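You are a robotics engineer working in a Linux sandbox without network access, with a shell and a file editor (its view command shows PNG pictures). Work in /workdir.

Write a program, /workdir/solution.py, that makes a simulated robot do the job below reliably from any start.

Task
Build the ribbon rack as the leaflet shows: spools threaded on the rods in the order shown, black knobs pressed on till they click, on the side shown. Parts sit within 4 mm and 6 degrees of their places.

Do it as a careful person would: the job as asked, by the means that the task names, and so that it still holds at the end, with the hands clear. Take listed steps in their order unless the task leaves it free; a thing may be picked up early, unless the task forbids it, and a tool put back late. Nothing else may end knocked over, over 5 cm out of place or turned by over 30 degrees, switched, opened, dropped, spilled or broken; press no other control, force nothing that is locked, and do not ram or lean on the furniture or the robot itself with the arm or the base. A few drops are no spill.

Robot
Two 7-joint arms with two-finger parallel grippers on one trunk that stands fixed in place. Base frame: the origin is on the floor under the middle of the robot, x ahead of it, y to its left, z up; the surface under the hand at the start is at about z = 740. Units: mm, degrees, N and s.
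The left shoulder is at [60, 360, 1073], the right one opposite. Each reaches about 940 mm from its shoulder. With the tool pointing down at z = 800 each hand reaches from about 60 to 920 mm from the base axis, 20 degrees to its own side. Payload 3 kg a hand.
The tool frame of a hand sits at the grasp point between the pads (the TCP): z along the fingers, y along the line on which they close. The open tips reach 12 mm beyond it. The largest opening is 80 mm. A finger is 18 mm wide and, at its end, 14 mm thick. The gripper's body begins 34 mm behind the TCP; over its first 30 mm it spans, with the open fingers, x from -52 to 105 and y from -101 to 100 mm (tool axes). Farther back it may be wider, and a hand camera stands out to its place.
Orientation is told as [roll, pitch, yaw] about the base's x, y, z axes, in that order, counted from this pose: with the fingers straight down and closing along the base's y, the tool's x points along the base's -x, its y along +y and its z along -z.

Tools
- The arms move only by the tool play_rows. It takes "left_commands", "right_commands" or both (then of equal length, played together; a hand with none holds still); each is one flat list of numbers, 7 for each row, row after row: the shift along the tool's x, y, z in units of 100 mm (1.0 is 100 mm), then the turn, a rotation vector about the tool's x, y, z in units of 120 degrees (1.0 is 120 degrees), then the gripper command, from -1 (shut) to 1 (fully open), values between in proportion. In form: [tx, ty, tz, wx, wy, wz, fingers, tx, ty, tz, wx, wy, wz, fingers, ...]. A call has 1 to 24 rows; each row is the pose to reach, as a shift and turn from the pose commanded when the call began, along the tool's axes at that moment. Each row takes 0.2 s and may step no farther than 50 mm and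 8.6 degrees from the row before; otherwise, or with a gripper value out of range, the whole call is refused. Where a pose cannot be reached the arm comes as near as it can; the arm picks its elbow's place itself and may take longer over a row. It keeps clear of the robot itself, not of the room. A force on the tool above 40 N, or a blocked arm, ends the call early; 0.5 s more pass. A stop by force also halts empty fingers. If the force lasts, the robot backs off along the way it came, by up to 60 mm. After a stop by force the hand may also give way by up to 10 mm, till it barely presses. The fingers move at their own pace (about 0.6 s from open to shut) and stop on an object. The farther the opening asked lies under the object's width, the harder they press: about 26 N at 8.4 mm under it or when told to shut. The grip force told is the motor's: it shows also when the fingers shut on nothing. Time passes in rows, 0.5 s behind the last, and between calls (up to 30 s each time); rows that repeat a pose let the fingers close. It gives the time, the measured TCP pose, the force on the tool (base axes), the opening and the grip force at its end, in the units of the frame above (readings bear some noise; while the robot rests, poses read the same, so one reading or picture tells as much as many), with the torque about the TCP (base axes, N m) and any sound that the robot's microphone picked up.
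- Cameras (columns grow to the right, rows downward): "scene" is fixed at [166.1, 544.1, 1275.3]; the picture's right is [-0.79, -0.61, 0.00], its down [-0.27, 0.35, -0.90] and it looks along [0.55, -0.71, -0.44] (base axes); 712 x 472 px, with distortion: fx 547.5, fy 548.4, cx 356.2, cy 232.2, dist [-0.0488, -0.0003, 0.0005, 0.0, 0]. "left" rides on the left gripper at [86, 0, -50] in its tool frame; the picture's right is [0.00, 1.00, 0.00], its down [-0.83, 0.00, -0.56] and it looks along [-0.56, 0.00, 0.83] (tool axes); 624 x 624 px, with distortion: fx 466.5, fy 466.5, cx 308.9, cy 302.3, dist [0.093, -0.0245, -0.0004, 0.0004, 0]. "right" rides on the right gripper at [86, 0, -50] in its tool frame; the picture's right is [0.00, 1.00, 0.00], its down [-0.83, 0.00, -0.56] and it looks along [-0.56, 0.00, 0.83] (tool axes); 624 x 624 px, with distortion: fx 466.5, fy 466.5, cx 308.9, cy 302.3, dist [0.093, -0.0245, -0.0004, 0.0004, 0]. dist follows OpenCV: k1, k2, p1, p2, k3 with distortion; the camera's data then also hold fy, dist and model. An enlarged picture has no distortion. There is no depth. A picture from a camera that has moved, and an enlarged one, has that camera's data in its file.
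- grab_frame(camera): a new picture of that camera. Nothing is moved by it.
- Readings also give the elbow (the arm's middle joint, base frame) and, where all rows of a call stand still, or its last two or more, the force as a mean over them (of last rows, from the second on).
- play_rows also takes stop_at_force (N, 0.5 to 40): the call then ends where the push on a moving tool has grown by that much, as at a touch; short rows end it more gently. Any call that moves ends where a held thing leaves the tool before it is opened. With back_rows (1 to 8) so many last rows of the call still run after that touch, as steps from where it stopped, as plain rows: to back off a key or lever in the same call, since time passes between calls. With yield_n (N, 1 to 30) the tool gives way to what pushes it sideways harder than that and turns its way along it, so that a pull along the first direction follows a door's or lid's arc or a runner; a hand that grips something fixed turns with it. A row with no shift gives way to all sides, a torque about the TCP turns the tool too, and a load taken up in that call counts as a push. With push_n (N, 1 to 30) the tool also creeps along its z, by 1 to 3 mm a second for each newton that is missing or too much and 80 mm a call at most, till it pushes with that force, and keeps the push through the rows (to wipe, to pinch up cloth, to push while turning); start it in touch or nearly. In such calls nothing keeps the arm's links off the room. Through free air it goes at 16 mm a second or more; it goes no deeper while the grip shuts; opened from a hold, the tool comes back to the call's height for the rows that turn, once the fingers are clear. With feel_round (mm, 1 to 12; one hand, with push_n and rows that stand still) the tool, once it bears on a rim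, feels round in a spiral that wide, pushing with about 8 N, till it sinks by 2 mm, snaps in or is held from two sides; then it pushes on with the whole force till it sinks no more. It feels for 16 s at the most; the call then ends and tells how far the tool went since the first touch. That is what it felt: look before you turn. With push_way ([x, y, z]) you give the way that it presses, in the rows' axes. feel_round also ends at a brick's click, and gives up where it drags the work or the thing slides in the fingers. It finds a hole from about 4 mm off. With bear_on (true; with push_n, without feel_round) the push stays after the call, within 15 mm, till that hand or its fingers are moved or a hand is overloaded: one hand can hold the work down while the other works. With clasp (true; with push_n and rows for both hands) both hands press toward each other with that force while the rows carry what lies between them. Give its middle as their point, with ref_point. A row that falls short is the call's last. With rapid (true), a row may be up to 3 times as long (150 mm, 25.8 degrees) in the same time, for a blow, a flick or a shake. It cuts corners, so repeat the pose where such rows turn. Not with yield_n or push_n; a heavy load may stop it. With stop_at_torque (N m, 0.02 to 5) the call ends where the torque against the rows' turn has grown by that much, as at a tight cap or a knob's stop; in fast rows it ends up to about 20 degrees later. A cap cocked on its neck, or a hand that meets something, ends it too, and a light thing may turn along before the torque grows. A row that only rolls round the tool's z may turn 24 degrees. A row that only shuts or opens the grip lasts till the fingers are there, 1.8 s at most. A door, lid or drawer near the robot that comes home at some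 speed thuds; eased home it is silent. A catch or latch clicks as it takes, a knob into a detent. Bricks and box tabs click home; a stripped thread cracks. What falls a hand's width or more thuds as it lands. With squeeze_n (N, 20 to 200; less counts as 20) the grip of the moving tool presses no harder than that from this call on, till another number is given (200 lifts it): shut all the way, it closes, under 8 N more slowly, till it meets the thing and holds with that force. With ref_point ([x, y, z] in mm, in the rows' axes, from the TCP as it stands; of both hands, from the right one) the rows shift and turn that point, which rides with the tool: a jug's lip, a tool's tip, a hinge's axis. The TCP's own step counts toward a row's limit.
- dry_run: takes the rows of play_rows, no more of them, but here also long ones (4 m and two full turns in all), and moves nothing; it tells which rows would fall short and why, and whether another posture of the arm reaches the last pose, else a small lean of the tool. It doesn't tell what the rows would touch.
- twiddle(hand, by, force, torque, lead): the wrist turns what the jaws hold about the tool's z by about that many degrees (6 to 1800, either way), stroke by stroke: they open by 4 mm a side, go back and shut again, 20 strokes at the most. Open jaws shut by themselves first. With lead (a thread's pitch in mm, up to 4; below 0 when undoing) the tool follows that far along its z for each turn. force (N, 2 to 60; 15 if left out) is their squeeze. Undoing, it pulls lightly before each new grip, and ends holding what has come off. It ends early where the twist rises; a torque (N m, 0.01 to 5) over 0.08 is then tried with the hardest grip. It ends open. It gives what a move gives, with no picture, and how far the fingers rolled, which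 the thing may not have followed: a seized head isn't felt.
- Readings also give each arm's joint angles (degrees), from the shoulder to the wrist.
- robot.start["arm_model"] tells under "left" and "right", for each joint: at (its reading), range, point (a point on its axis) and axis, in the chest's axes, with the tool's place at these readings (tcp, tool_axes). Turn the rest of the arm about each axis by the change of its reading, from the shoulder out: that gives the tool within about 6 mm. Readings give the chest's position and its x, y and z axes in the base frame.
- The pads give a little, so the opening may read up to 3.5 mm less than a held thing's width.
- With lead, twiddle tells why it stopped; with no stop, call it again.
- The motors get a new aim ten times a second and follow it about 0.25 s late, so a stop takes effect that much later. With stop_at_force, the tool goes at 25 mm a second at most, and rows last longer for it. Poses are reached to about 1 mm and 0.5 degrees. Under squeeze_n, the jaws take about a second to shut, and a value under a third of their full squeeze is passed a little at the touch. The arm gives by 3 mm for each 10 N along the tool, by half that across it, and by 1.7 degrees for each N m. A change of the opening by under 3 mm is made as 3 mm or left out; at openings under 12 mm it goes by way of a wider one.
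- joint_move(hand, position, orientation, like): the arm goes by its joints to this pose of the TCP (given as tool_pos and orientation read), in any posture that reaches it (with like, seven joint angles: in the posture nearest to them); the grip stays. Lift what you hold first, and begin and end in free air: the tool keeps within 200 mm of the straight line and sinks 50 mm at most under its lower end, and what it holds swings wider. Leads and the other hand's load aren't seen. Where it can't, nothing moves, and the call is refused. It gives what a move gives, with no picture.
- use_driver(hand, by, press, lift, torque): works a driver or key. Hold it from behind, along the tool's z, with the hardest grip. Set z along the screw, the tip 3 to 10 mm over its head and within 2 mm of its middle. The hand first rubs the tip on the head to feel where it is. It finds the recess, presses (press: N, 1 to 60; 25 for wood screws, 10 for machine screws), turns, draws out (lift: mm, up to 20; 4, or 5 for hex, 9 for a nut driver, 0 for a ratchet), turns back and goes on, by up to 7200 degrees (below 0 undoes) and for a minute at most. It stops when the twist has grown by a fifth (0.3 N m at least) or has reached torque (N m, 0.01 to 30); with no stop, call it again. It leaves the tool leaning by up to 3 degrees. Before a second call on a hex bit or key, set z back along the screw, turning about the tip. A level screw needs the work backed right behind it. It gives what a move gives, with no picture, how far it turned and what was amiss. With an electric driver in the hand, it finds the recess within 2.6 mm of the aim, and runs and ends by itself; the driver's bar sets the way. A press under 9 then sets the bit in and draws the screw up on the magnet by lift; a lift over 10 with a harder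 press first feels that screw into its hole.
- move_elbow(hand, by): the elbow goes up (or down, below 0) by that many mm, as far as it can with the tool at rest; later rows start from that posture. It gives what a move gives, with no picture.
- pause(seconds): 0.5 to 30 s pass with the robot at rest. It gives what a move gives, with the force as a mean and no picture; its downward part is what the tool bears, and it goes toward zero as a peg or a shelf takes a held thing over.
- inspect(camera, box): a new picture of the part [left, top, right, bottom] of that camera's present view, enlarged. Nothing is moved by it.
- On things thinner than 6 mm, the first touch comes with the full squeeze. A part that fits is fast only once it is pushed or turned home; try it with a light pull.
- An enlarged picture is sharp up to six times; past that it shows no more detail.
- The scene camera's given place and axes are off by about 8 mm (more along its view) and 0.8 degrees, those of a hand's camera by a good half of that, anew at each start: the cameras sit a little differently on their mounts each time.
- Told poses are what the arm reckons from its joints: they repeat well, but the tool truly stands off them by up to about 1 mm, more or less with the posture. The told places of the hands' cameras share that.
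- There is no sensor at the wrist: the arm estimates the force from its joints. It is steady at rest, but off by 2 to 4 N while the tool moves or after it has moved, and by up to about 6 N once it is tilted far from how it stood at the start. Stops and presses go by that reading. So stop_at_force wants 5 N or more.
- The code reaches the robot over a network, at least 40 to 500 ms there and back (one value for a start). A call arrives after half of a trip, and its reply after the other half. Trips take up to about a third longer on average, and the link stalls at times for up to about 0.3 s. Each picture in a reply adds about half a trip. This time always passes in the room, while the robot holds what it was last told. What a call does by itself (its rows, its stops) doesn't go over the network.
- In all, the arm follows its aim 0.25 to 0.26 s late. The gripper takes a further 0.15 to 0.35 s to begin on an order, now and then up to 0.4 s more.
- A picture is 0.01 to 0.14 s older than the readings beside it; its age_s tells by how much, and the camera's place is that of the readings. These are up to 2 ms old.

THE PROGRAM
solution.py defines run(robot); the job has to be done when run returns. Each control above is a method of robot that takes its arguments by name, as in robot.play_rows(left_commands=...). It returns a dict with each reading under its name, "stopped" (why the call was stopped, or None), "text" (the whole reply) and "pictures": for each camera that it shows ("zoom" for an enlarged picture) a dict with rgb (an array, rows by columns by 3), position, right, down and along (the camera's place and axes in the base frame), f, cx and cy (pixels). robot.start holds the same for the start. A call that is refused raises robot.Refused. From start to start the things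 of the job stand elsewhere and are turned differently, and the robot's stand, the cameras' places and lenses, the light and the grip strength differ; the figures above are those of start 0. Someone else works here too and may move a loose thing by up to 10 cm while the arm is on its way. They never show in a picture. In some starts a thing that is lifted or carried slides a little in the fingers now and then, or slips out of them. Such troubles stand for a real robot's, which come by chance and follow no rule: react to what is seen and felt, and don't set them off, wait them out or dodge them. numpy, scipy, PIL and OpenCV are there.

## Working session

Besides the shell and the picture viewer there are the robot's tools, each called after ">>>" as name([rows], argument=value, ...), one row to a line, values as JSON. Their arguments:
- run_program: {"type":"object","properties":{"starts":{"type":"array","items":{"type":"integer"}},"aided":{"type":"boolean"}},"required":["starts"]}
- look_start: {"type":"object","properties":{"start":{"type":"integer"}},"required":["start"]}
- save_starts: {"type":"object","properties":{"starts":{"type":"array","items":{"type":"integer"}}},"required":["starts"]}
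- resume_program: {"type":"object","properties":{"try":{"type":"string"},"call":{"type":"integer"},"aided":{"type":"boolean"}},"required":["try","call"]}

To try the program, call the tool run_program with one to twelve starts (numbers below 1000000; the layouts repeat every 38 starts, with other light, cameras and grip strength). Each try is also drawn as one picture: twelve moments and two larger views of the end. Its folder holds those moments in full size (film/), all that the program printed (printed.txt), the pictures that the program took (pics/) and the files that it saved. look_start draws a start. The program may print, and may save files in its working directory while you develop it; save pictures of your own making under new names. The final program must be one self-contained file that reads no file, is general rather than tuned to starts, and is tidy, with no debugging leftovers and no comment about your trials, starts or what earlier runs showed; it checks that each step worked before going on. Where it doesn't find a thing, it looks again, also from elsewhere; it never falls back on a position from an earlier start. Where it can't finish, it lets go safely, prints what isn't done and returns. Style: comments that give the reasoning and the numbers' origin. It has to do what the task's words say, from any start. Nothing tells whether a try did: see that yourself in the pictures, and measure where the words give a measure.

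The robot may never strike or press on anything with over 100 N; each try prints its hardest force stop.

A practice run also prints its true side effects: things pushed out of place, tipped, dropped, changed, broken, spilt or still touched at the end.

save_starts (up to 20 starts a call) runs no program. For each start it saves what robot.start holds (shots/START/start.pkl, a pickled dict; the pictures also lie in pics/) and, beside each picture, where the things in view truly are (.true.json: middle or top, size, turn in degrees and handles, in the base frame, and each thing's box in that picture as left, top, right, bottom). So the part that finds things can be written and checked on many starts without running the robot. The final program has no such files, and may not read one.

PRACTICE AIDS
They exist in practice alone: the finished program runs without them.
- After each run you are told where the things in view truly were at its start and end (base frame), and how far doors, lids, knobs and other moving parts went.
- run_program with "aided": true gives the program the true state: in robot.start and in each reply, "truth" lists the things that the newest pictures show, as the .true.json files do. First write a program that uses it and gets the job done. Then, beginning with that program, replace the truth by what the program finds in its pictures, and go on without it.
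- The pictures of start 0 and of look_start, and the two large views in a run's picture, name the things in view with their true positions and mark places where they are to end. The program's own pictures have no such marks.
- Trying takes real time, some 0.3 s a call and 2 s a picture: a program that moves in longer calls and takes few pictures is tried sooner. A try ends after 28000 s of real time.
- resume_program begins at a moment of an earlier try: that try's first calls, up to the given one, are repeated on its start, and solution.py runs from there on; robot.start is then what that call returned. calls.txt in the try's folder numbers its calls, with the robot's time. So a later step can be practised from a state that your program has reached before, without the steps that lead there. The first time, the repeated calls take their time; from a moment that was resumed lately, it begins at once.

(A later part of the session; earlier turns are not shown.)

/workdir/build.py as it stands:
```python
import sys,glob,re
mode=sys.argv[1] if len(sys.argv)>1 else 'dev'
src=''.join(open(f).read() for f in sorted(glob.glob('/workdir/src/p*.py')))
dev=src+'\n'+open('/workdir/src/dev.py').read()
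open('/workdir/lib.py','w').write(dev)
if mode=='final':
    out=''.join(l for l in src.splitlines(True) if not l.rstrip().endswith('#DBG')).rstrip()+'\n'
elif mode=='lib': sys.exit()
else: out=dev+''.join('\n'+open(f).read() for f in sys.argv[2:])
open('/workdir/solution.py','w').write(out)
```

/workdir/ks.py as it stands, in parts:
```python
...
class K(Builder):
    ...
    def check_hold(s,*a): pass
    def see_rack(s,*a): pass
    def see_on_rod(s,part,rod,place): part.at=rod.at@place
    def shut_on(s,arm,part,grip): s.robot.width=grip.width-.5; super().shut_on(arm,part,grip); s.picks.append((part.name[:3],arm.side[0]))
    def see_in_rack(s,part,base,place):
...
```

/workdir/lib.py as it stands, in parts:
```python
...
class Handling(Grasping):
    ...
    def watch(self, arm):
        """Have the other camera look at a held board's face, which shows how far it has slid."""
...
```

```bash
cd /workdir; sed -n 291,560p src/p7_handling.py
```

```text
    """Carries parts without losing track of how they lie in the fingers."""

    def approach(self, choice):
        """Bring the opened fingers before the part."""
        arm, opening = choice.arm, choice.grip.opening
        choice.part.at = choice.at
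        if arm.gap > opening + 3:
            arm.set_fingers(opening)
        self.travel(arm, choice.station.back)
        if arm.gap < opening - 3:
            arm.set_fingers(opening)

    def advance(self, arm, part, tool, short=0.0):
        """Move the fingers up to so far short of a grip, feeling for anything in their way."""
        goal = tool @ shift(z=-short)
        if (arm.play(goal, step=25, stop_at_force=TOUCH, rest=1)
                or np.linalg.norm(arm.tool[:3, 3] - goal[:3, 3]) > 3):
            self.give_up(arm, tool, f'the fingers met something on their way to the {part.name}')

    def give_up(self, arm, tool, why):
        self.failed.append(tool)
        arm.glide(tool @ shift(z=-HOVER), step=15)
        raise Trouble(why)

    def shut_on(self, arm, part, grip):
        arm.set_fingers(0)
        # The pads give, so the opening reads up to 3.5 mm under the width.
        if not -4.5 < arm.gap - grip.width < 1.5:
            arm.set_fingers(grip.opening)
            self.give_up(arm, arm.aim, f'the fingers did not shut squarely on the {part.name}')
        part.join(arm)
        arm.held, arm.grip, arm.held_gap = part, grip, arm.gap

    def pick(self, choice):
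        """Take a part and lift it."""
        _, part, _, arm, grip, station = choice
        log('pick', part.name, arm.side, 'cost', round(choice.cost, 1), untwist(grip.tool).round(), grip.opening, 'tool z', (choice.at @ grip.tool)[:3, 2].round(2), 't', arm.reading['t'])  #DBG
        self.park(arm.partner)
        part.haunts['taken from'] = part.at
        self.approach(choice)
        # Someone may move things at any time, so look on arrival and again just short of the part.
        for short, doubt in ((CLOSE, 1.0), (0, 0.4)):
            view, planned = arm.look(), part.at @ grip.tool
            if not self.confirm(part, view, doubt * np.array(SPREADS[part.kind])):
                self.failed.append(planned)
                self.lose(part)
                self.take_stock(view)
                raise Trouble(f'the {part.name} is not where it was')
            self.take_stock(view, part)
            tool = part.at @ grip.tool
            if (np.abs(untwist(inv(planned) @ tool)).max() > 10
                    or fingers_gap(tool, grip.opening, self.above_ground(part)) < 0.5):
                raise Trouble(f'the {part.name} does not lie as it seemed to')
            self.advance(arm, part, tool, short)
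        self.shut_on(arm, part, grip)
        arm.glide(station.lift @ arm.aim, step=12)
        self.check_hold(arm, arm.look())

    def hand_over(self, giver, placing):
        """Pass a board to the other hand, which can then stand it upright."""
        posture, choice = self.best_meeting(giver, placing)
        _, part, like, taker, grip, _ = choice
        if taker is None:
            raise Trouble(f'the {giver.held.name} cannot be passed to the other hand')
        log('hand over', part.name, 'cost', round(choice.cost, 1), untwist(grip.tool).round(), 'at', giver.links(posture)[0][:3, 2:].T.round(2).tolist())  #DBG
        self.travel(giver, posture)
        self.check_hold(giver, giver.look())
        self.approach(choice._replace(at=part.at @ like))
        self.advance(taker, part, part.at @ grip.tool)
        self.shut_on(taker, part, grip)
        self.let_go(giver)
        self.check_hold(taker, taker.look())
        self.park(giver)
        return taker

    def find(self, parts, home):
        """Those of the parts whose places are known, after looking for the others."""
        for part in parts:
            part.haunts['bound for'] = home
            if part in self.astray:
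                self.seek(part)
        if all(part in self.astray for part in parts):
            raise Trouble(f'the {parts[0].name} is nowhere to be seen')
        return [part for part in parts if part in self.parts]

    def fetch(self, parts, places, rise):
        """Get one of the parts into a hand that can take it to one of the places."""
        placings = {part: self.placing(part, places, rise) for part in parts}

        def worth(part):
            def onward(arm, grip):
                cost = placings[part](arm, grip)
                if cost == np.inf and part.kind in BOARDS:
                    if any(self.counter_grips(part, arm, grip, placings[part])):
                        return 2 * AWKWARD
                return cost
            return self.best_grip(part, onward)

        for arm in self.arms:
            if arm.held and arm.held not in parts:
                self.lay_down(arm)
        if not any(arm.held for arm in self.arms):
            self.pick(self.choose(parts, worth))
        arm = next(arm for arm in self.arms if arm.held)
        if arm.held.kind in BOARDS and placings[arm.held](arm, arm.grip) == np.inf:
            return self.hand_over(arm, placings[arm.held])
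        return arm

    def choose(self, parts, worth):
        """The best grip.  An awkward one is a risk too, so first make room if that helps much."""
        for last in (False, False, False, True):
            choices = {part: worth(part) for part in parts if part in self.parts}
            order = sorted(choices, key=lambda part: choices[part].cost)
            best = choices[order[0]] if order else Choice(np.inf)
            log('costs', [round(float(c.cost), 2) for c in choices.values()])  #DBG
            if last or best.cost < AWKWARD or not any(
                    self.make_room(part, worth, best.cost - 3) for part in order):
                break
        if best.arm is None:
            raise Trouble(f'no grip takes the {parts[0].name} to its place')
        return best

    def make_room(self, part, worth, limit):
        """Move the part, or a neighbour, so that its worth (a cost) gets under the limit."""
        if part.kind in SMALL_PARTS and self.move_aside(part, worth, limit):
            return True
        stuck = self.best_grip(part, lambda arm, grip: 0).arm is None
        for other in self.things(part):
            if (other.kind in SMALL_PARTS and not other.carrier
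                    and clearance(other.skin, 0, [part], 100) < 100):
                self.parts.remove(other)
                helps = (worth(part).cost < limit
                         or stuck and self.best_grip(part, lambda arm, grip: 0).arm)
                self.parts.append(other)
                if helps and self.move_aside(other, keep_out=[Thing('elbow room', part.at)]):
                    return True
        return False

    def move_aside(self, part, worth=None, limit=np.inf, keep_out=()):
        """Lay the part down elsewhere, if that brings its worth under the limit."""
        before, places = part.at, []
        for cost, part.at in self.free_places(part, keep_out)[:60]:
            later = worth(part).cost if worth else 0
            places += [(cost + later, part.at)] if later < limit else []
            if len(places) == 10:
                break
        part.at = before
        choice = self.best_grip(part, self.placing(part, places, LIFT))
        log('aside', part.name, len(places), round(choice.cost, 2))  #DBG
        if choice.arm:
            self.pick(choice)
            self.put_down(choice.arm, places)
        return choice.arm is not None

    def put_down(self, arm, places):
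        part, at = arm.held, self.bring(arm, places, LIFT)
        view = arm.look()
        self.check_hold(arm, view)
        self.take_stock(view)
        if not self.best_station(arm, part, arm.present_grip, [(0, at)], LIFT).arm:
            raise Trouble(f'the place for the {part.name} is no longer free')
        self.hold_at(arm, blend(part.at, at, 0.7), step=15, stop_at_force=TOUCH)
        self.hold_at(arm, raised(at, -1.5), step=3, stop_at_force=TOUCH)
        self.let_go(arm)
        part.at = at
        if not self.confirm(part, arm.look()):
            self.lose(part)

    def lay_down(self, arm):
        """Get rid of the held part: at a free place or, failing that, right under the hand."""
        part = arm.held
        places = self.free_places(part)[:40]
        if self.best_station(arm, part, arm.present_grip, places, LIFT).arm:
            self.put_down(arm, places)
        else:
            self.hold_at(arm, raised(part.at, BENCH_Z - part.skin[:, 2].min()), stop_at_force=7)
            self.let_go(arm)
            self.lose(part)

    def hold_at(self, arm, at, **options):
        """Move the held part to this pose; tells whether it met something on the way."""
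        return arm.play(at @ inv(arm.held.place), rest=1, **options)

    def check_hold(self, arm, view):
        """See how the part lies in the fingers now; it may have slid or turned on the pads."""
        part, before = arm.held, arm.held.place
        # The pads leave a part free to slide along the tool's x and z, and to turn about its y.
        spreads = (2, 0.7, 2, 0.5, 2, 0.5), (7, 0.7, 7, 1, 12, 1)
        if part.kind in BOARDS and abs(before[1, 1]) > 0.7:      # edge-on, that does not show
            spreads = [(0.02, 0.7, 0.02, 0.5, 0.02, 0.5)]
        for spread in spreads:
            edges = fit(part, view, [], spread, view.tool)
            log('   hold', part.name, 'support', round(edges.support, 2), 'share', round(edges.share, 2), 'moved', untwist(part.place @ inv(before)).round(2))  #DBG
            if edges.support > 0.5:
                return
            part.place = before

    def tie(self, view):
        """Each arm errs by about 1 mm, so shift a view till it shows the rack where it is known."""
        known = self.base.at
        if self.confirm(self.base, view, (1.5, 1.5, 1.5, 0.2, 0.2, 0.4)):
            view.tool = known @ inv(self.base.at) @ view.tool
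        self.base.at = known
        return view

    def watch(self, arm):
        """Have the other camera look at a held board's face, which shows how far it has slid."""
        part, before = arm.held, arm.held.place
        yaws = [heading(arm.tool[:3, 1]) + half + aside
                for aside in (0, 25, -25, 45, -45) for half in (0, 180)]
        for view in itertools.islice(self.views_of(part.middle, 280, yaws, (55, 45)), 1):
            edges = fit(part, self.tie(view), self.in_the_way(), (4, 0.3, 4, 0.1, 3, 0.1), arm.tool)
            log('   WATCH', part.name, 'support', round(edges.support, 2), 'share', round(edges.share, 2), 'moved', untwist(part.place @ inv(before)).round(2))  #DBG
            if edges.support < LIKELY:
                part.place = before

    def bring(self, arm, places, rise):
        """Carry the held part to above the easiest of the places, and return its pose there."""
        best = self.best_station(arm, arm.held, arm.present_grip, places, rise)
        if best.arm is None:
            raise Trouble(f'as it lies in the fingers, the {arm.held.name} cannot reach its place')
        self.travel(arm, best.station.above)
        return best.at

    def let_go(self, arm):
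        """Open the fingers and draw them back."""
        if arm.held.carrier is arm:
            arm.held.join(None)
        arm.held = None
        arm.set_fingers(arm.grip.for_letting_go.opening)
        arm.glide(arm.aim @ shift(z=-HOVER), step=15)

    def recover(self, lay_down):
        """Get the hands clear after trouble, and find out where a part that fell has gone."""
        fallen = []
        for arm in self.arms:
            arm.wait(1.5)      # lets the fingers shut and a fallen part come to rest
            if arm.has_dropped:
                fallen.append(arm.held)
                self.lose(arm.held)
                arm.held = None
                arm.set_fingers(arm.gap + 12)      # in case a corner of it is still caught
            self.get_clear(arm)
        for part in fallen:
            self.seek(part)
        for arm in self.arms:
            if arm.held and lay_down:
                self.lay_down(arm)

    def persist(self, step, *args):
        """Repeat a step, which checks its own result, till it is done."""
        for attempt in range(TRIES):
            try:
                if attempt:      # a part that has failed twice gets a new grip
                    self.recover(lay_down=attempt % 2 == 0)
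                return step(*args)
            except Trouble as trouble:
                print(f'Trouble: {trouble}.')
                log('TROUBLE', trouble)  #DBG
                last = trouble
        raise last
```

```bash
cd /workdir; cat src/p8_steps.py; cat lg.sh
```

```text
# --------------------------------------------------------------------------
# The leaflet's steps
# --------------------------------------------------------------------------

# How far the rack may stand from where it was last seen, after being worked on.
NUDGED = (1.5, 1.5, 0.4, 0.1, 0.1, 0.5)
# The arms reach all of the rack only with the base's front edge drawn up to the rods' holders,
# which begin at -156 on the mat.
WORKING_EDGE = -152.0
HOME = (3.2, 4.5)      # mm and degrees; the task allows 4 and 6, and a picture errs a little
FIRM = 32.0            # N; push fits take up to 25, and the force reading errs by some
# No finger fits between a rod's spools and the rail beside them, so a rod is let go in or just
# over the mouths of its notches: so far toward the rack's low end, and so high.
ROD_RELEASES = ((0, 12), (2, 17), (4, 21), (6, 26), (7, 31), (8, 36), (8, 41))


class Builder(Handling):
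    def build(self, parts, carrier, place, set_in):
        """Have one of the parts set in at its place, unless one lies there; check the result."""
        home = carrier.at @ place
        parts = self.find([part for part in parts if part.carrier in (None, *self.arms)
                           or part.is_at(home, *HOME)], home)
        there = [part for part in parts
                 if part.carrier not in self.arms and part.is_at(home, *HOME)]
        part = there[0] if there else set_in(parts, carrier, place)
        part.join(None)
        (self.see_in_rack if carrier is self.base else self.see_on_rod)(part, carrier, place)
        part.join(carrier)

    def height_left(self, arm, at):
        """How far the held part is above this pose."""
        return arm.held.at[2, 3] - at[2, 3]

    def sight_rack(self, arm):
        """See the held part and the rack in one picture, so that the arm's errors cancel."""
        view = arm.look()
        self.check_hold(arm, view)
        self.see_rack(view)

    def see_rack(self, view):
        base = self.base
        before = base.at = flat_pose(*base.at[:2, 3], MAT_Z, heading(base.at[:3, 0]))
        if all(self.confirm(base, view, spread) is False for spread in (NUDGED, None)):
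            views = itertools.chain([view], self.overviews(self.arms))
            if not any(self.find_base(view, heading(before[:3, 0])) for view in views):
                raise Trouble('the base is nowhere to be seen')
            if not base.is_at(before, 3, 3):
                raise Trouble('the base has been moved')

    def see_in_rack(self, part, base, place):
        """Look at the rack from aslant, and from more sides while the part's fit is in doubt."""
        turns = (50, -50, 90, -90, 20, -20) if part.kind == 'side' else (0, 45, -45, 90, -90, 20)
        yaws, start = np.add(turns, heading(base.at[:3, 0])), inv(base.at) @ part.at
        views, support = [], 1
        for doubt, view in zip((1.5, 4, 8), self.views_of(part.middle, 230, yaws)):
            (self.tie if views else self.see_rack)(view)
            views.append(view)
            part.at = base.at @ start
            support = joint_support(
                fit_views(part, views, self.in_the_way(), np.repeat([doubt, doubt / 2], 3)))
            log('FIT', part.name, len(views), 'support', round(support, 2), untwist(inv(base.at @ place) @ part.at).round(1), part.is_at(base.at @ place, *HOME), truth_of(view.arm, part.name[-3:]))  #DBG
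            if support > FALLEN and part.is_at(base.at @ place, *HOME):
                return
        part.witnesses = views
        if support <= FALLEN:
            self.lose(part)
        raise Trouble(f'the {part.name} is not seen to have gone home')

    # ---- steps 1 and 2

    def working_pose(self):
        """The base squared to the mat, the way it lies; it looks the same from both ends."""
        yaw = 90 * round(heading((inv(self.mat.at) @ self.base.at)[:3, 0]) / 90)
        return self.mat.at @ flat_pose(WORKING_EDGE + (87 if yaw % 180 else 102), 0, 0, yaw)

    def clear_working_place(self):
        """Move away what lies where the base is to go, or could not be taken beside the rack."""
        goal = self.working_pose()
        swept = [Thing('base', blend(self.base.at, goal, k / 2)) for k in range(3)]
        to_come = swept[-1:] + [Thing('loaded rod', rod.at) for rod in self.rods]
        to_come += [Thing('side', goal @ place) for place in SIDE_PLACES.values()]
        to_come += [Thing('rail', goal @ place) for place in RAIL_PLACES.values()]
        for part in [part for part in self.parts if part.kind in SMALL_PARTS]:
            top = self.rods[0].at @ (KNOB_PLACE if part.kind == 'knob' else shift(z=ROD_LENGTH))
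            placing = self.placing(part, [(0, top)], LIFT)

            def worth(part):
                return self.best_grip(part, placing, to_come)

            if part not in self.parts:
                continue
            if clearance(part.skin, 0, swept) < 22:
                self.move_aside(part, keep_out=swept + to_come)
            elif part.kind != 'rail' and clearance(part.skin, 0, to_come, 120) < 120:
                cost = worth(part).cost
                log('later', part.name, round(cost, 1))  #DBG
                if cost > AWKWARD:
                    self.move_aside(part, worth, cost - 3, swept + to_come)

    def sides_in_order(self):
        """The first side goes into the base where it lies, the second at the working place."""
        slots = self.base.at @ SIDE_PLACES['right'], self.working_pose() @ SIDE_PLACES['left']
        return min(itertools.permutations(self.named('side')), key=lambda sides: sum(
            min(self.best_grip(side, self.placing(side, [(0, slot)], 50)).cost, 4 * AWKWARD)
            + np.linalg.norm(side.middle - slot[:3, 3]) / 200 for side, slot in zip(sides, slots)))

    def set_side(self, sides, base, place):
        """A slot is only 1 mm longer than a side, so set one corner in first and then level it."""
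        arm = self.fetch(sides, [(0, base.at @ place)], 50)
        side = arm.held
        self.bring(arm, [(0, base.at @ place)], 50)
        self.sight_rack(arm)

        def tip(x, z, angle, across=0, step=2):
            corner = base.at @ place @ shift(x - 90, across, z)
            return self.hold_at(arm, corner @ turn('y', -angle) @ shift(x=90), step=step,
                                stop_at_force=TOUCH)

        # The side's foot is tapered and forgives 2.3 mm across the slot.
        for attempt, (inset, across) in enumerate(((6, 0), (10, 0), (10, 3), (10, -3))):
            tip(inset, 22, 3.5, step=20)
            self.sight_rack(arm)
            if attempt == 1:
                self.watch(arm)
            if not (tip(inset, 18, 3.5, across) or tip(inset, 8.5, 3.5, across)):
                tip(3 - inset, 8.5, 3.5, across)      # up to the slot's end
                x = carry(inv(base.at @ place) @ side.at, (-90, 0, 0))[0] + 90
                if not tip(x, 8, 0, across):
                    tip(x, -6, 0, across)
            left = self.height_left(arm, base.at @ place)
            log('SIDE left', inset, across, round(left, 1))  #DBG
            if left < 6:      # on the slot's rim it would stand 14 high
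                break
            arm.glide(raised(arm.tool, 24 - left), step=10)
        else:
            raise Trouble('the side does not go into its slot')
        self.slide_base(arm)
        self.let_go(arm)
        side.at = base.at @ place
        return side

    def slide_base(self, arm):
        """The side in its slot serves as a handle to bring the base to the working place."""
        self.see_rack(arm.look())
        goal, held = self.working_pose(), inv(self.base.at) @ arm.tool
        if not self.base.is_at(goal, 6, 2):
            try:
                arm.play(raised(goal @ held, 1), step=4, turn_step=1.5, rest=1, stop_at_force=20)
            finally:
                self.base.at = arm.tool @ inv(held)
            log('SLIDE', untwist(inv(goal) @ self.base.at).round(1))  #DBG

    # ---- step 3

    def across_sides(self, place):
        """Move a place that spans the rack to suit the sides, which have play in their slots."""
        x, _, z = place[:3, 3]
        ends = [carry(side.place, (x, 0, z - SLOT_FLOOR)) for side in self.named('side')]
        right, left = sorted(ends, key=lambda end: end[1])
        middle = (left + right) / 2
        return flat_pose(*middle[:2], 0, heading(left - right) - 90) @ shift(x=-x) @ place

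    def set_rail(self, rails, base, place):
        arm = self.fetch(rails, [(0, base.at @ place)], 35)
        rail, place = arm.held, inv(base.at) @ self.bring(arm, [(0, base.at @ place)], 35)
        self.sight_rack(arm)
        # The bevels forgive 1.5 mm either way, so steps of 2 miss nothing.
        for attempt, offset in enumerate([(0, 0), (0, 0), (0, 2), (0, -2), (2, 0), (-2, 0)]):
            if attempt < 2:
                self.hold_at(arm, raised(base.at @ place, 19), step=15, stop_at_force=TOUCH)
                self.sight_rack(arm)
            if attempt == 1:
                self.watch(arm)
            seat = base.at @ shift(*offset) @ self.across_sides(place)
            if not self.hold_at(arm, raised(seat, 12), step=10, stop_at_force=TOUCH):
                self.hold_at(arm, raised(seat, -8), step=2, stop_at_force=TOUCH)
            left = self.height_left(arm, seat)
            log('RAIL left', offset, round(left, 1))  #DBG
            if left < 2.5:      # caught on an edge it would stand 6 to 8 high
                break
            arm.glide(raised(arm.tool, 10), step=10)
        else:      # left alone it may yet drop in, or else it shows what is amiss
            self.hold_at(arm, base.at @ self.across_sides(place), step=2, stop_at_force=TOUCH)
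        self.let_go(arm)
        rail.at = base.at @ self.across_sides(place)
        return rail

    # ---- steps 4 and 5

    def lower_onto(self, arm, rod, place, above, below):
        """Lower the held part from above the rod's tip to just under its place on the rod."""
        # The tip's bevel forgives about 1.5 mm, so after a miss feel round on a ring.
        for count, offset in enumerate([(0, 0, 0)] * 2 + list(ring(2.6, 0, 6))):
            if count < 2:
                view = arm.look()
                self.check_hold(arm, view)
                self.confirm(rod, view, (1.5, 1.5, 0.7, 0.4, 0.4, 0.01))
            goal = rod.at @ shift(*offset) @ place
            self.hold_at(arm, raised(goal, above), step=20)
            self.hold_at(arm, raised(goal, -below), step=3, stop_at_force=7)
            left = self.height_left(arm, goal)
            log('ONTO', arm.held.name, np.round(offset, 1), round(left, 1))  #DBG
            if left < 5:
                return
            arm.glide(raised(arm.tool, above + 3 + 10 * (count == 0) - left), step=15)
        raise Trouble(f'the {arm.held.name} does not go on the rod')

    def see_on_rod(self, part, rod, place):
        """Check that a part which was let go has come to lie at its place on the rod."""
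        near = self.nearest_arms(part.middle)[0]
        views = itertools.chain([near.look()], self.views_of(part.middle, 200, (0, 40, -40)))
        for view in itertools.islice(views, 3):
            there = self.confirm(part, view, (1.2, 1.2, 2, 1, 1, 0.01))
            there, part.at = there and part.is_at(rod.at @ place, 5, 10), rod.at @ place
            if there:
                return
        self.lose(part)
        raise Trouble(f'the {part.name} is not on the rod')

    def thread(self, spools, rod, place):
        """Slide a spool down the rod as far as the palm allows, and let it sink from there."""
        low = max(ROD_LENGTH - 32, place[2, 3] + 1)
        clear, places = ROD_LENGTH + 15 - low, [(0, rod.at @ shift(z=low))]
        arm = self.fetch(spools, places, clear + 40)
        spool = arm.held
        self.lower_onto(arm, rod, inv(rod.at) @ self.bring(arm, places, clear + 40), clear, 0)
        self.let_go(arm)
        spool.at = rod.at @ place
        return spool

    def set_knob(self, knobs, rod, place):
        """The socket slides freely over the rod's last 11 mm, but for the very last one."""
        places = [(0, rod.at @ place)]
        arm = self.fetch(knobs, places, 35)
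        knob, place = arm.held, inv(rod.at) @ self.bring(arm, places, 35)
        self.robot.heard.clear()
        self.lower_onto(arm, rod, place, 15, 2)
        self.let_go(arm)
        knob.at = rod.at @ place
        return knob

    def press_knob(self, rod):
        """Push with the shut fingertips, since a knob slides in the grip from about 18 N on."""
        top = carry(rod.at, (0, 0, LOADED_LENGTH))
        poses = [hand_pose(top + (0, 0, 12 + CLOSE), yaw) for yaw in (0, 30, -30, 60, -60)]
        for arm in self.nearest_arms(top):
            if not self.has_clicked() and self.go_to(arm, poses):
                arm.set_fingers(0)
                above = arm.aim
                arm.glide(above @ shift(z=CLOSE - 4), step=20, stop_at_force=TOUCH)
                # The arm gives by 3 mm for each 10 N.
                arm.play(above @ shift(z=CLOSE + 14), step=1, stop_at_force=FIRM)
                log('PRESS', arm.tool[2, 3] - 12 - top[2], arm.reading[arm.side + '_force'], self.robot.heard)  #DBG
                arm.glide(above, step=20)
                break
        if not self.has_clicked():
            raise Trouble('the knob has not clicked')
        # From here on rod, spools and knob are one part.
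        self.parts = [part for part in self.parts if part.carrier is not rod]
        rod.kind = rod.name = 'loaded rod'

    def has_clicked(self):
        return any(word in sound for sound in self.robot.heard for word in ('snap', 'click'))

    def lay_rod(self, rods, base, place):
        places = [((up - 12) / 8, base.at @ shift(-forward, 0, up) @ place)
                  for forward, up in ROD_RELEASES]
        arm = self.fetch(rods, places, 75)
        rod, release = arm.held, inv(base.at) @ self.bring(arm, places, 75)
        lift = rod.at[:3, 3] - carry(base.at, release[:3, 3])
        # The flanges' bevels lead the necks into the notches from 3 mm to either side.
        for along in (0, 2.5, -2.5):
            for share in (0.6, 0.3, 0):
                self.sight_rack(arm)
                goal = base.at @ shift(y=along) @ self.across_sides(release)
                if self.hold_at(arm, shift(*share * lift) @ goal, step=8 if share else 3,
                                stop_at_force=7):
                    break
            left = self.height_left(arm, goal)
            log('ROD left', along, round(left, 1), release[:3, 3].round(1), lift.round())  #DBG
            if left < 6:
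                break
            arm.glide(shift(*lift / 2) @ arm.tool, step=10)
        else:
            raise Trouble('the rod has not found its notches')
        self.let_go(arm)
        rod.at = base.at @ self.across_sides(place)
        return rod

    # ---- the whole job

    def steps(self):
        """The steps in the leaflet's order, as (what it is, method, arguments)."""
        # If the base lies crosswise, its right slot is the nearer one.
        frame = [(f'the {which} side', self.build, ([side], self.base, place, self.set_side))
                 for (which, place), side in zip(SIDE_PLACES.items(), self.sides_in_order())]
        frame += [(f'the {which} rail', self.build,
                   (self.named('rail'), self.base, place, self.set_rail))
                  for which, place in RAIL_PLACES.items()]
        steps = [('clearing the base', self.clear_working_place, ()), *frame]
        for (which, colours), rod in zip(SPOOL_ORDER.items(), self.rods):
            for count, colour in enumerate(colours):
                place = shift(z=KNOB_LENGTH + SPOOL_HEIGHT * (count + 0.5))
                steps.append((f'the {colour} spool', self.build,
                              (self.named(colour), rod, place, self.thread)))
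            steps += [(f'setting the {which} knob on', self.build,
                       (self.named('knob'), rod, KNOB_PLACE, self.set_knob)),
                      (f'pressing the {which} knob home', self.press_knob, (rod,)),
                      (f'the {which} rod', self.build,
                       ([rod], self.base, ROD_PLACES[which], self.lay_rod))]
            frame.append(steps[-1])
        # Later work may have disturbed earlier work, so go over the rack once more.
        return steps + [('checking ' + name, *step) for name, *step in frame[:-1]]

    def finish(self):
        """Put down whatever is still held, and take both hands away from the work."""
        self.recover(lay_down=True)
        for arm in self.arms:
            self.park(arm)


def run(robot):
    builder = Builder(robot)
    left_to_do = ['the whole rack']
    try:
        builder.persist(builder.first_look)
        steps = builder.steps()
        left_to_do = [name for name, _, _ in steps]
        builder._order = [steps[k][2][0][0] for k in (1, 2)]; checkpoint(builder, 0)  #DBG
        for _, step, arguments in steps:
            builder.persist(step, *arguments)
            left_to_do.pop(0)
            checkpoint(builder, len(steps) - len(left_to_do))  #DBG
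    except Trouble:
        print('Not done:', ', '.join(left_to_do) + '.')
    try:
        builder.persist(builder.finish)
    except Trouble:
        print('Not done: taking the hands away.')
#!/bin/bash
# lg.sh NNN [from] [to]
grep -vE "ratio|rows|swing (left|right)|fingers|  view|confirm (red|teal|blue|white|yellow|purple|pink|green|orange|black)|spot" runs/$1*/log.txt | sed -E 's/ +/ /g; s/support/s/; s/share/sh/' | cut -c1-${W:-150} | sed -n "${2:-1},${3:-200}p"
```

```bash
cd /workdir; python - <<'E'
s=open('ks.py').read()
s=s.replace("    def see_rack(s,*a): pass\n","    def see_rack(s,*a): pass\n    def watch(s,*a): s.notes.append('WATCH')\n")
open('ks.py','w').write(s)
E
python build.py dev; (OMP_NUM_THREADS=1 nohup python ks.py 17 19 23 25 27 29 31 33 35 37 > v/kc.txt 2>&1 &) ; sleep 1
```

```text
(no output)
```

>>> run_program(starts=[0,3,12,21], aided=true)

```text
start 0: the program ran to its end; ended at 1098 s after 492 calls; force stops 0; side effects: none; picture: runs/025_start0/film.png
truly, at the start (base frame, mm): ribbon rack base middle [759.0, -122.0, 758.0], turned 97.0 degrees; notched rack side middle [795.0, -2.0, 811.0], turned -90.0 degrees; cross rail middle [800.0, 50.0, 759.0], turned -2.0 degrees; ribbon rod middle [615.0, -30.0, 822.0], turned -90.0 degrees; small red ribbon spool middle [721.0, -493.0, 759.0], turned 163.0 degrees; small orange ribbon spool middle [551.0, 91.0, 757.0], turned 91.0 degrees; small yellow ribbon spool middle [654.0, -353.0, 759.0], turned -94.0 degrees; small green ribbon spool middle [655.0, 59.0, 759.0], turned -24.0 degrees; small teal ribbon spool middle [856.0, -398.0, 759.0], turned -90.0 degrees; notched rack side middle [795.0, -278.0, 811.0], turned -90.0 degrees; cross rail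 middle [800.0, -330.0, 759.0], turned 2.0 degrees; ribbon rod middle [615.0, -250.0, 822.0], turned -90.0 degrees; small blue ribbon spool middle [856.0, 118.0, 759.0], turned -90.0 degrees; small purple ribbon spool middle [636.0, -494.0, 759.0], turned 74.0 degrees; small pink ribbon spool middle [600.0, 177.0, 759.0], turned 119.0 degrees; small white ribbon spool middle [815.0, -480.0, 759.0], turned -90.0 degrees
truly, at the end (base frame, mm): ribbon rack base middle [746.0, -139.0, 758.0], turned 91.0 degrees; notched rack side middle [745.0, -77.0, 815.0], turned -89.0 degrees; cross rail middle [670.0, -141.0, 794.0], turned -89.0 degrees; ribbon rod middle [777.0, -130.0, 848.0], turned -179.0 degrees; small red ribbon spool middle [714.0, -98.0, 801.0], turned 1.0 degrees; small orange ribbon spool middle [714.0, -118.0, 801.0], turned 1.0 degrees; small yellow ribbon spool middle [715.0, -139.0, 801.0], turned 1.0 degrees; small green ribbon spool middle [715.0, -160.0, 801.0], turned -179.0 degrees; small teal ribbon spool middle [716.0, -181.0, 801.0], turned 1.0 degrees; notched rack side middle [747.0, -202.0, 815.0], turned -89.0 degrees; cross rail middle [822.0, -139.0, 874.0], turned 91.0 degrees; ribbon rod middle [715.0, -129.0, 803.0], turned -179.0 degrees; small blue ribbon spool middle [776.0, -98.0, 846.0], turned -179.0 degrees; small purple ribbon spool middle [776.0, -119.0, 846.0], turned -179.0 degrees; small pink ribbon spool middle [777.0, -140.0, 846.0], turned -179.0 degrees; small white ribbon spool middle [777.0, -161.0, 846.0], turned 0.0 degrees
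Trouble: the knob is not where it was.

start 3: the program ran to its end; ended at 937 s after 311 calls; force stops 0; side effects: none; picture: runs/025_start3/film.png
truly, at the start (base frame, mm): ribbon rack base middle [770.0, -90.0, 758.0], turned -90.0 degrees; notched rack side middle [795.0, 48.0, 811.0], turned -90.0 degrees; cross rail middle [800.0, 100.0, 759.0], turned -2.0 degrees; ribbon rod middle [615.0, 20.0, 822.0], turned -90.0 degrees; small red ribbon spool middle [762.0, -348.0, 759.0], turned -90.0 degrees; small orange ribbon spool middle [574.0, 186.0, 759.0], turned -93.0 degrees; small yellow ribbon spool middle [621.0, -351.0, 759.0], turned -36.0 degrees; small green ribbon spool middle [545.0, -2.0, 756.0], turned 173.0 degrees; small teal ribbon spool middle [639.0, -443.0, 759.0], turned -167.0 degrees; notched rack side middle [795.0, -228.0, 811.0], turned -90.0 degrees; cross rail middle [835.0, -290.0, 759.0], turned 177.0 degrees; ribbon rod middle [615.0, -200.0, 822.0], turned -90.0 degrees; small blue ribbon spool middle [856.0, 168.0, 759.0], turned -90.0 degrees; small purple ribbon spool middle [720.0, -430.0, 759.0], turned -90.0 degrees; small pink ribbon spool middle [764.0, 206.0, 759.0], turned -92.0 degrees; small white ribbon spool middle [849.0, -437.0, 759.0], turned 153.0 degrees
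truly, at the end (base frame, mm): ribbon rack base middle [747.0, -90.0, 758.0], turned -90.0 degrees; notched rack side middle [747.0, -27.0, 815.0], turned -90.0 degrees; cross rail middle [671.0, -90.0, 794.0], turned -90.0 degrees; ribbon rod middle [615.0, 20.0, 822.0], turned -90.0 degrees; small red ribbon spool middle [762.0, -348.0, 759.0], turned -90.0 degrees; small orange ribbon spool middle [574.0, 186.0, 759.0], turned -93.0 degrees; small yellow ribbon spool middle [621.0, -351.0, 759.0], turned -36.0 degrees; small green ribbon spool middle [545.0, -2.0, 756.0], turned 173.0 degrees; small teal ribbon spool middle [639.0, -443.0, 759.0], turned -167.0 degrees; notched rack side middle [747.0, -152.0, 815.0], turned -90.0 degrees; cross rail middle [824.0, -89.0, 874.0], turned 90.0 degrees; ribbon rod middle [615.0, -200.0, 822.0], turned -90.0 degrees; small blue ribbon spool middle [616.0, 19.0, 790.0], turned 28.0 degrees; small purple ribbon spool middle [615.0, 20.0, 810.0], turned 45.0 degrees; small pink ribbon spool middle [616.0, 20.0, 830.0], turned -146.0 degrees; small white ribbon spool middle [617.0, 20.0, 850.0], turned 153.0 degrees
Trouble: the rail is not where it was.
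Trouble: the rail does not lie as it seemed to.
Trouble: the knob does not lie as it seemed to.
Trouble: no grip takes the knob to its place.
Trouble: no grip takes the knob to its place.
Trouble: no grip takes the knob to its place.
Trouble: no grip takes the knob to its place.
Trouble: no grip takes the knob to its place.
Trouble: no grip takes the knob to its place.
Trouble: no grip takes the knob to its place.
Not done: setting the upper knob on, pressing the upper knob home, the upper rod, the red spool, the orange spool, the yellow spool, the green spool, the teal spool, setting the lower knob on, pressing the lower knob home, the lower rod, checking the right side, checking the left side, checking the rear rail, checking the front rail, checking the upper rod.

start 12: the program ran to its end; ended at 3556 s after 863 calls; force stops 1, the hardest at 130 N; side effects: ribbon rail on the floor; ribbon blue spool on the floor; ribbon purple spool on the floor; ribbon pink spool on the floor; ribbon white spool on the floor; ribbon black spool on the floor; picture: runs/025_start12/film.png
truly, at the start (base frame, mm): ribbon rack base middle [767.0, 13.0, 758.0], turned 8.0 degrees; notched rack side middle [745.0, 148.0, 811.0], turned -90.0 degrees; cross rail middle [750.0, 200.0, 759.0], turned -2.0 degrees; ribbon rod middle [565.0, 120.0, 822.0], turned -90.0 degrees; small red ribbon spool middle [712.0, -248.0, 759.0], turned -90.0 degrees; small orange ribbon spool middle [712.0, 268.0, 759.0], turned -90.0 degrees; small yellow ribbon spool middle [615.0, -218.0, 759.0], turned 165.0 degrees; small green ribbon spool middle [548.0, 252.0, 759.0], turned 171.0 degrees; small teal ribbon spool middle [806.0, -248.0, 759.0], turned -90.0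 degrees; notched rack side middle [745.0, -128.0, 811.0], turned -90.0 degrees; cross rail middle [750.0, -180.0, 759.0], turned 2.0 degrees; ribbon rod middle [565.0, -100.0, 822.0], turned -90.0 degrees; small blue ribbon spool middle [806.0, 268.0, 759.0], turned -90.0 degrees; small purple ribbon spool middle [670.0, -330.0, 759.0], turned -90.0 degrees; small pink ribbon spool middle [688.0, 357.0, 759.0], turned -5.0 degrees; small white ribbon spool middle [765.0, -330.0, 759.0], turned -90.0 degrees
truly, at the end (base frame, mm): ribbon rack base middle [788.0, -187.0, 842.0], turned 27.0 degrees; notched rack side middle [739.0, -191.0, 770.0], turned -143.0 degrees; cross rail middle [787.0, 147.0, 767.0], turned -69.0 degrees; ribbon rod middle [749.0, -273.0, 882.0], turned -127.0 degrees; small red ribbon spool middle [711.0, -248.0, 759.0], turned -90.0 degrees; small orange ribbon spool middle [712.0, 268.0, 759.0], turned -90.0 degrees; small yellow ribbon spool middle [615.0, -218.0, 759.0], turned 165.0 degrees; small green ribbon spool middle [548.0, 252.0, 759.0], turned 171.0 degrees; small teal ribbon spool middle [801.0, -401.0, 751.0], turned -28.0 degrees; notched rack side middle [713.0, -203.0, 894.0], turned -150.0 degrees; ribbon rod middle [565.0, -100.0, 822.0], turned -90.0 degrees; small blue ribbon spool middle [-1413.0, -1137.0, 10.0], turned 49.0 degrees; small pink ribbon spool middle [-1779.0, -2934.0, 10.0], turned -18.0 degrees; small black ribbon spool middle [-4009.0, -2431.0, 28.0], turned 93.0 degrees; black rod knob middle [580.0, -28.0, 761.0], turned -50.0 degrees; tea towel middle [685.0, -454.0, 763.0], its own corners [[673.0, -486.0, 741.0], [806.0, -420.0, 741.0], [677.0, -387.0, 763.0], [511.0, -465.0, 743.0]], 19%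 lying open
Trouble: the loaded rod has slipped out of the left hand.
Trouble: the loaded rod is nowhere to be seen.
Trouble: the loaded rod is nowhere to be seen.
Trouble: the loaded rod is nowhere to be seen.
Trouble: the loaded rod is nowhere to be seen.
Trouble: the loaded rod is nowhere to be seen.
Trouble: the loaded rod is nowhere to be seen.
Trouble: the loaded rod is nowhere to be seen.
Not done: the upper rod, the red spool, the orange spool, the yellow spool, the green spool, the teal spool, setting the lower knob on, pressing the lower knob home, the lower rod, checking the right side, checking the left side, checking the rear rail, checking the front rail, checking the upper rod.

start 21: the program ran to its end; ended at 1182 s after 567 calls; force stops 0; side effects: none; picture: runs/025_start21/film.png
truly, at the start (base frame, mm): ribbon rack base middle [818.0, -27.0, 758.0], turned -178.0 degrees; notched rack side middle [795.0, 98.0, 811.0], turned -90.0 degrees; cross rail middle [800.0, 150.0, 759.0], turned -2.0 degrees; ribbon rod middle [615.0, 70.0, 822.0], turned -90.0 degrees; small red ribbon spool middle [762.0, -298.0, 759.0], turned -90.0 degrees; small orange ribbon spool middle [762.0, 218.0, 759.0], turned -90.0 degrees; small yellow ribbon spool middle [645.0, -312.0, 759.0], turned 117.0 degrees; small green ribbon spool middle [604.0, 202.0, 759.0], turned 30.0 degrees; small teal ribbon spool middle [856.0, -298.0, 759.0], turned -90.0 degrees; notched rack side middle [795.0, -178.0, 811.0], turned -90.0 degrees; cross rail middle [658.0, -219.0, 759.0], turned -171.0 degrees; ribbon rod middle [615.0, -150.0, 822.0], turned -90.0 degrees; small blue ribbon spool middle [856.0, 218.0, 759.0], turned -90.0 degrees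; small purple ribbon spool middle [646.0, -400.0, 759.0], turned 94.0 degrees; small pink ribbon spool middle [685.0, 292.0, 759.0], turned 103.0 degrees; small white ribbon spool middle [815.0, -380.0, 759.0], turned -90.0 degrees
truly, at the end (base frame, mm): ribbon rack base middle [733.0, -39.0, 758.0], turned -180.0 degrees; notched rack side middle [671.0, -39.0, 815.0], turned -180.0 degrees; cross rail middle [733.0, -115.0, 874.0], turned 0.0 degrees; ribbon rod middle [742.0, -70.0, 848.0], turned -90.0 degrees; small red ribbon spool middle [775.0, -7.0, 801.0], turned 90.0 degrees; small orange ribbon spool middle [755.0, -7.0, 801.0], turned 90.0 degrees; small yellow ribbon spool middle [735.0, -7.0, 801.0], turned 89.0 degrees; small green ribbon spool middle [713.0, -7.0, 801.0], turned 90.0 degrees; small teal ribbon spool middle [693.0, -7.0, 801.0], turned 89.0 degrees; notched rack side middle [795.0, -39.0, 815.0], turned -180.0 degrees; cross rail middle [733.0, 37.0, 794.0], turned 0.0 degrees; ribbon rod middle [743.0, -7.0, 803.0], turned 90.0 degrees; small blue ribbon spool middle [774.0, -70.0, 846.0], turned 90.0 degrees; small purple ribbon spool middle [754.0, -70.0, 846.0], turned -90.0 degrees; small pink ribbon spool middle [732.0, -70.0, 846.0], turned 90.0 degrees; small white ribbon spool middle [711.0, -70.0, 846.0], turned -90.0 degrees
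Trouble: the blue is not where it was.
Trouble: the knob does not go on the rod.
```

```bash
cd /workdir; cat v/kc.txt; grep -n "TROUBLE\|CHECKPOINT" runs/025_start12/log.txt | tail -22; n=$(grep -n "pick loaded" runs/025_start12/log.txt | head -1 | cut -d: -f1); sed -n "$((n-3)),$((n+45))p" runs/025_start12/log.txt | grep -v ratio | sed -E 's/ +/ /g' | cut -c1-260
```

```text
17 True 344 170s ring the base:knor,27s | WATCH | front rail:rail+rail,6s | upper rod:loar,25s | lower rod:loar,29s
19 True 338 175s ring the base:knol,22s | white spool:knor+whir,26s | lower rod:loal,37s
23 True 340 193s ring the base:blar,25s | upper rod:loal,27s | ing the lower knob on:knol+knol,39s | lower rod:loal,33s
25 True 367 199s ring the base:knol+knor,11s | upper rod:loal,27s | teal spool:tear+tear,19s | ing the lower knob on:knor+knor,28s | lower rod:loal,34s
27 True 320 146s ring the base:knol,5s | upper rod:loar,25s | lower rod:loar,30s
29 True 330 171s ring the base:blal,20s | upper rod:loal,29s | lower rod:loal,36s
31 True 339 222s ring the base:knor,47s | upper rod:loal,28s | teal spool:tear+tear,22s | lower rod:loal,36s
33 False 61 39s ring the base:knol,31s | FAIL the rear rail: as it lies in the fingers, the rail cannot reach its place
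35 True 331 170s ring the base:knol,7s | upper rod:loal,30s | lower rod:loal,34s
37 True 305 159s lower rod:loal,33s
303:CHECKPOINT 0 call 28 t 39.8 clock 82
308:CHECKPOINT 1 call 28 t 39.8 clock 94
351:CHECKPOINT 2 call 53 t 93.5 clock 239
397:CHECKPOINT 3 call 80 t 136.6 clock 353
440:CHECKPOINT 4 call 106 t 175.6 clock 417
483:CHECKPOINT 5 call 132 t 219.4 clock 503
516:CHECKPOINT 6 call 152 t 252.0 clock 569
549:CHECKPOINT 7 call 172 t 287.7 clock 631
589:CHECKPOINT 8 call 193 t 325.5 clock 699
624:CHECKPOINT 9 call 213 t 366.8 clock 769
657:CHECKPOINT 10 call 233 t 403.0 clock 839
688:CHECKPOINT 11 call 254 t 443.1 clock 925
697:CHECKPOINT 12 call 261 t 459.0 clock 969
712:TROUBLE the loaded rod has slipped out of the left hand
1499:TROUBLE the loaded rod is nowhere to be seen
1963:TROUBLE the loaded rod is nowhere to be seen
2413:TROUBLE the loaded rod is nowhere to be seen
2857:TROUBLE the loaded rod is nowhere to be seen
3320:TROUBLE the loaded rod is nowhere to be seen
3775:TROUBLE the loaded rod is nowhere to be seen
4224:TROUBLE the loaded rod is nowhere to be seen
 rows left [566.4 121. 967.8] err [-0.3 0.1 -0.3 0. 0.1 -0.1] F [ 1.4 -1.5 0.3] gap 0.0 [ 27 9 -2 123 0 48 25] 
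CHECKPOINT 12 call 261 t 459.0 clock 969
costs [3.86]
pick loaded rod left cost 3.9 [ 0. 1. 92. 69. -69. 69.] 72 tool z [-0.5 -0.87 -0. ] t 459.0
 swing left [ 504.2 160.3 1059.2] err [-0.1 0.2 -0.5 0. 0.1 0.1] gap 0.0 [ 11 8 1 112 30 93 38] dq 2.1 t 484.5 
 swing left [564.1 161.5 953.5] err [ 0.2 -0.5 -0.3 0. 0.1 0.1] gap 0.0 [ 1 33 4 99 44 99 36] dq 0.1 t 486.0 
 swing left [604.1 187.1 841. ] err [ 0.3 0.5 -0.2 -0.1 0.1 -0.2] gap 0.0 [ -8 58 7 86 58 106 34] dq 0.3 t 487.5 
 fingers left 72 -> 72.2 grip 0.1 F [ 1.4 -2. 2.2] 
 view v068 call 266 seen-aim [ 0.1 1.09 -0.32] [ 0.08 0.16 -0.05]
 confirm loaded rod support 0.61 share 0.97 True moved [-1. 0.2 0.4 -0.2 0.4 -3.9] at [566.4 121.4 832.4]
 rows left [589.5 155.3 841.5] err [ 0.7 -0.2 0. 0.2 -0.1 0.2] F [ 2.2 -1. 2.3] gap 72.2 [ -6 57 8 87 57 105 34] {'stop_at_force': 10.0} 
 view v069 call 268 seen-aim [0.38 0.41 0.12] [ 0.01 -0.28 0.19]
 confirm loaded rod support 0.64 share 1.0 True moved [ 0.3 -1.3 0.3 0.1 -0.1 2.5] at [565.8 120.1 832.7]
 rows left [566.2 121.8 841.3] err [ 0.1 0.6 -0.7 -0.3 0.1 0.1] F [ 2.9 -3.4 2.5] gap 72.2 [ -4 54 10 95 60 100 32] {'stop_at_force': 10.0} 
 fingers left 0 -> 55.0 grip 28.3 F [ 2.8 -3.3 2.4] 
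 rows left [565.1 122.7 876.3] err [ 0.1 2. -0.9 0. 0.9 0.1] F [ 2.5 -0.5 4.6] gap 13.7 [ -5 49 10 98 61 101 33] {'stopped': 'stopped in row 3 (left hand): the force on the tool passed its limit at 130 N (the readings are from after the', 'heard': 'pop, thud, 
TROUBLE the loaded rod has slipped out of the left hand
 fingers left 12.0 -> 12.1 grip 0.2 F [ 2.1 -1.9 3.1] {'stops so far': '1, the hardest at 130 N'}
 swing left [505.6 112.9 920.4] err [-0. 0.1 -0.2 0.1 -0.1 -0.1] gap 12.1 [ -6 24 22 115 33 76 30] dq 0.7 t 504.4 {'heard': 'thud', 'stops so far': '1, the hardest at 130 N'}
 swing left [491.5 119.5 981.6] err [-0. -0.1 -0.3 0.2 0.1 0.2] gap 12.1 [ -5 -1 34 133 3 52 26] dq 2.4 t 506.1 {'heard': 'thud', 'stops so far': '1, the hardest at 130 N'}
 view v070 call 277 seen-aim [-0.09 0.09 0.35] [-0.15 0.09 -0.15]
 swing left [533.5 54.4 981.8] err [-0.7 0.4 -0.6 -0. 0.2 0.1] gap 12.1 [ 26 8 6 122 5 49 94] dq 1.1 t 508.6 {'stops so far': '1, the hardest at 130 N'}
 view v071 call 279 seen-aim [0.01 0.61 0.37] [-0.15 0.04 -0.12]
 swing left [537.7 119.8 984.7] err [-0.4 0.5 -0.8 0.3 0. -0.1] gap 12.1 [ 11 4 15 126 1 50 26] dq 6.7 t 511.2 {'stops so far': '1, the hardest at 130 N'}
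 swing left [533.4 186.2 981.8] err [ 0.6 0.1 -0.5 0.1 -0.2 0.2] gap 12.1 [ 7 1 14 131 -4 51 -42] dq 24.3 t 513.8 {'stops so far': '1, the hardest at 130 N'}
 view v072 call 282 seen-aim [-0.33 0.29 0.46] [-0.28 -0. -0.18]
 confirm orange support 0.88 share 1.0 True moved [-0.4 0.6 -0. 0. 0. -0. ] at [711.6 268. 759. ]
 confirm green support 0.89 share 1.0 True moved [-0.1 0.5 -0. 0. -0. -0. ] at [548. 252.1 759. ]
 confirm green support 0.81 share 0.81 True moved [-0.1 -0.2 -0. -0. 0. -0. ] at [547.9 251.8 759. ]
 confirm green support 0.92 share 1.0 True moved [-0.1 -0.1 0. -0. -0. 0. ] at [547.8 251.7 759. ]
 hunt loaded rod [688. -17. 848.] z [-1. -0.05 -0. ] 0.1 [(np.float32(0.11), np.float64(0.78), False), (np.float32(0.0), np.float64(0.18), False), (np.float32(0.14), np.float64(0.16), False)] False
 peaks [0.29 0.29 0.28 0.28 0.28 0.28]
 peaks [0.29 0.29 0.28 0.28 0.28 0.28]
 peaks [0.38 0.38 0.36 0.34 0.34 0.34]
 hunt loaded rod [532. 227. 801.] z [-0. 1. 0.02] 0.23 [(np.float32(0.1), np.float64(0.86), False), (np.float32(0.34), np.float64(0.8), False), (np.float32(0.26), np.float64(0.85), False)] False
 peaks [0.3 0.28 0.28 0.27 0.25 0.25]
 peaks [0.29 0.29 0.28 0.28 0.28 0.28]
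 peaks [0.35 0.34 0.32 0.32 0.3 0.3 ]
 hunt loaded rod [532. 227. 801.] z [-0. 1. 0.02] 0.23 [(np.float32(0.1), np.float64(0.86), False), (np.float32(0.34), np.float64(0.8), False), (np.float32(0.26), np.float64(0.85), False)] False
 peaks [0.4 0.39 0.38 0.38 0.37 0.37]
 peaks [0.42 0.37 0.35 0.33 0.31 0.31]
 peaks [0.42 0.42 0.41 0.41 0.41 0.39]
 hunt loaded rod [679. 146. 818.] z [-0.79 -0.31 0.52] 0.23 [(np.float32(0.16), np.float64(0.29), False), (np.float32(0.37), np.float64(0.89), False), (np.float32(0.12), np.float64(0.97), False)] False
 peaks [0.39 0.38 0.36 0.35 0.35 0.35]
 peaks [0.42 0.37 0.35 0.33 0.31 0.31]
```

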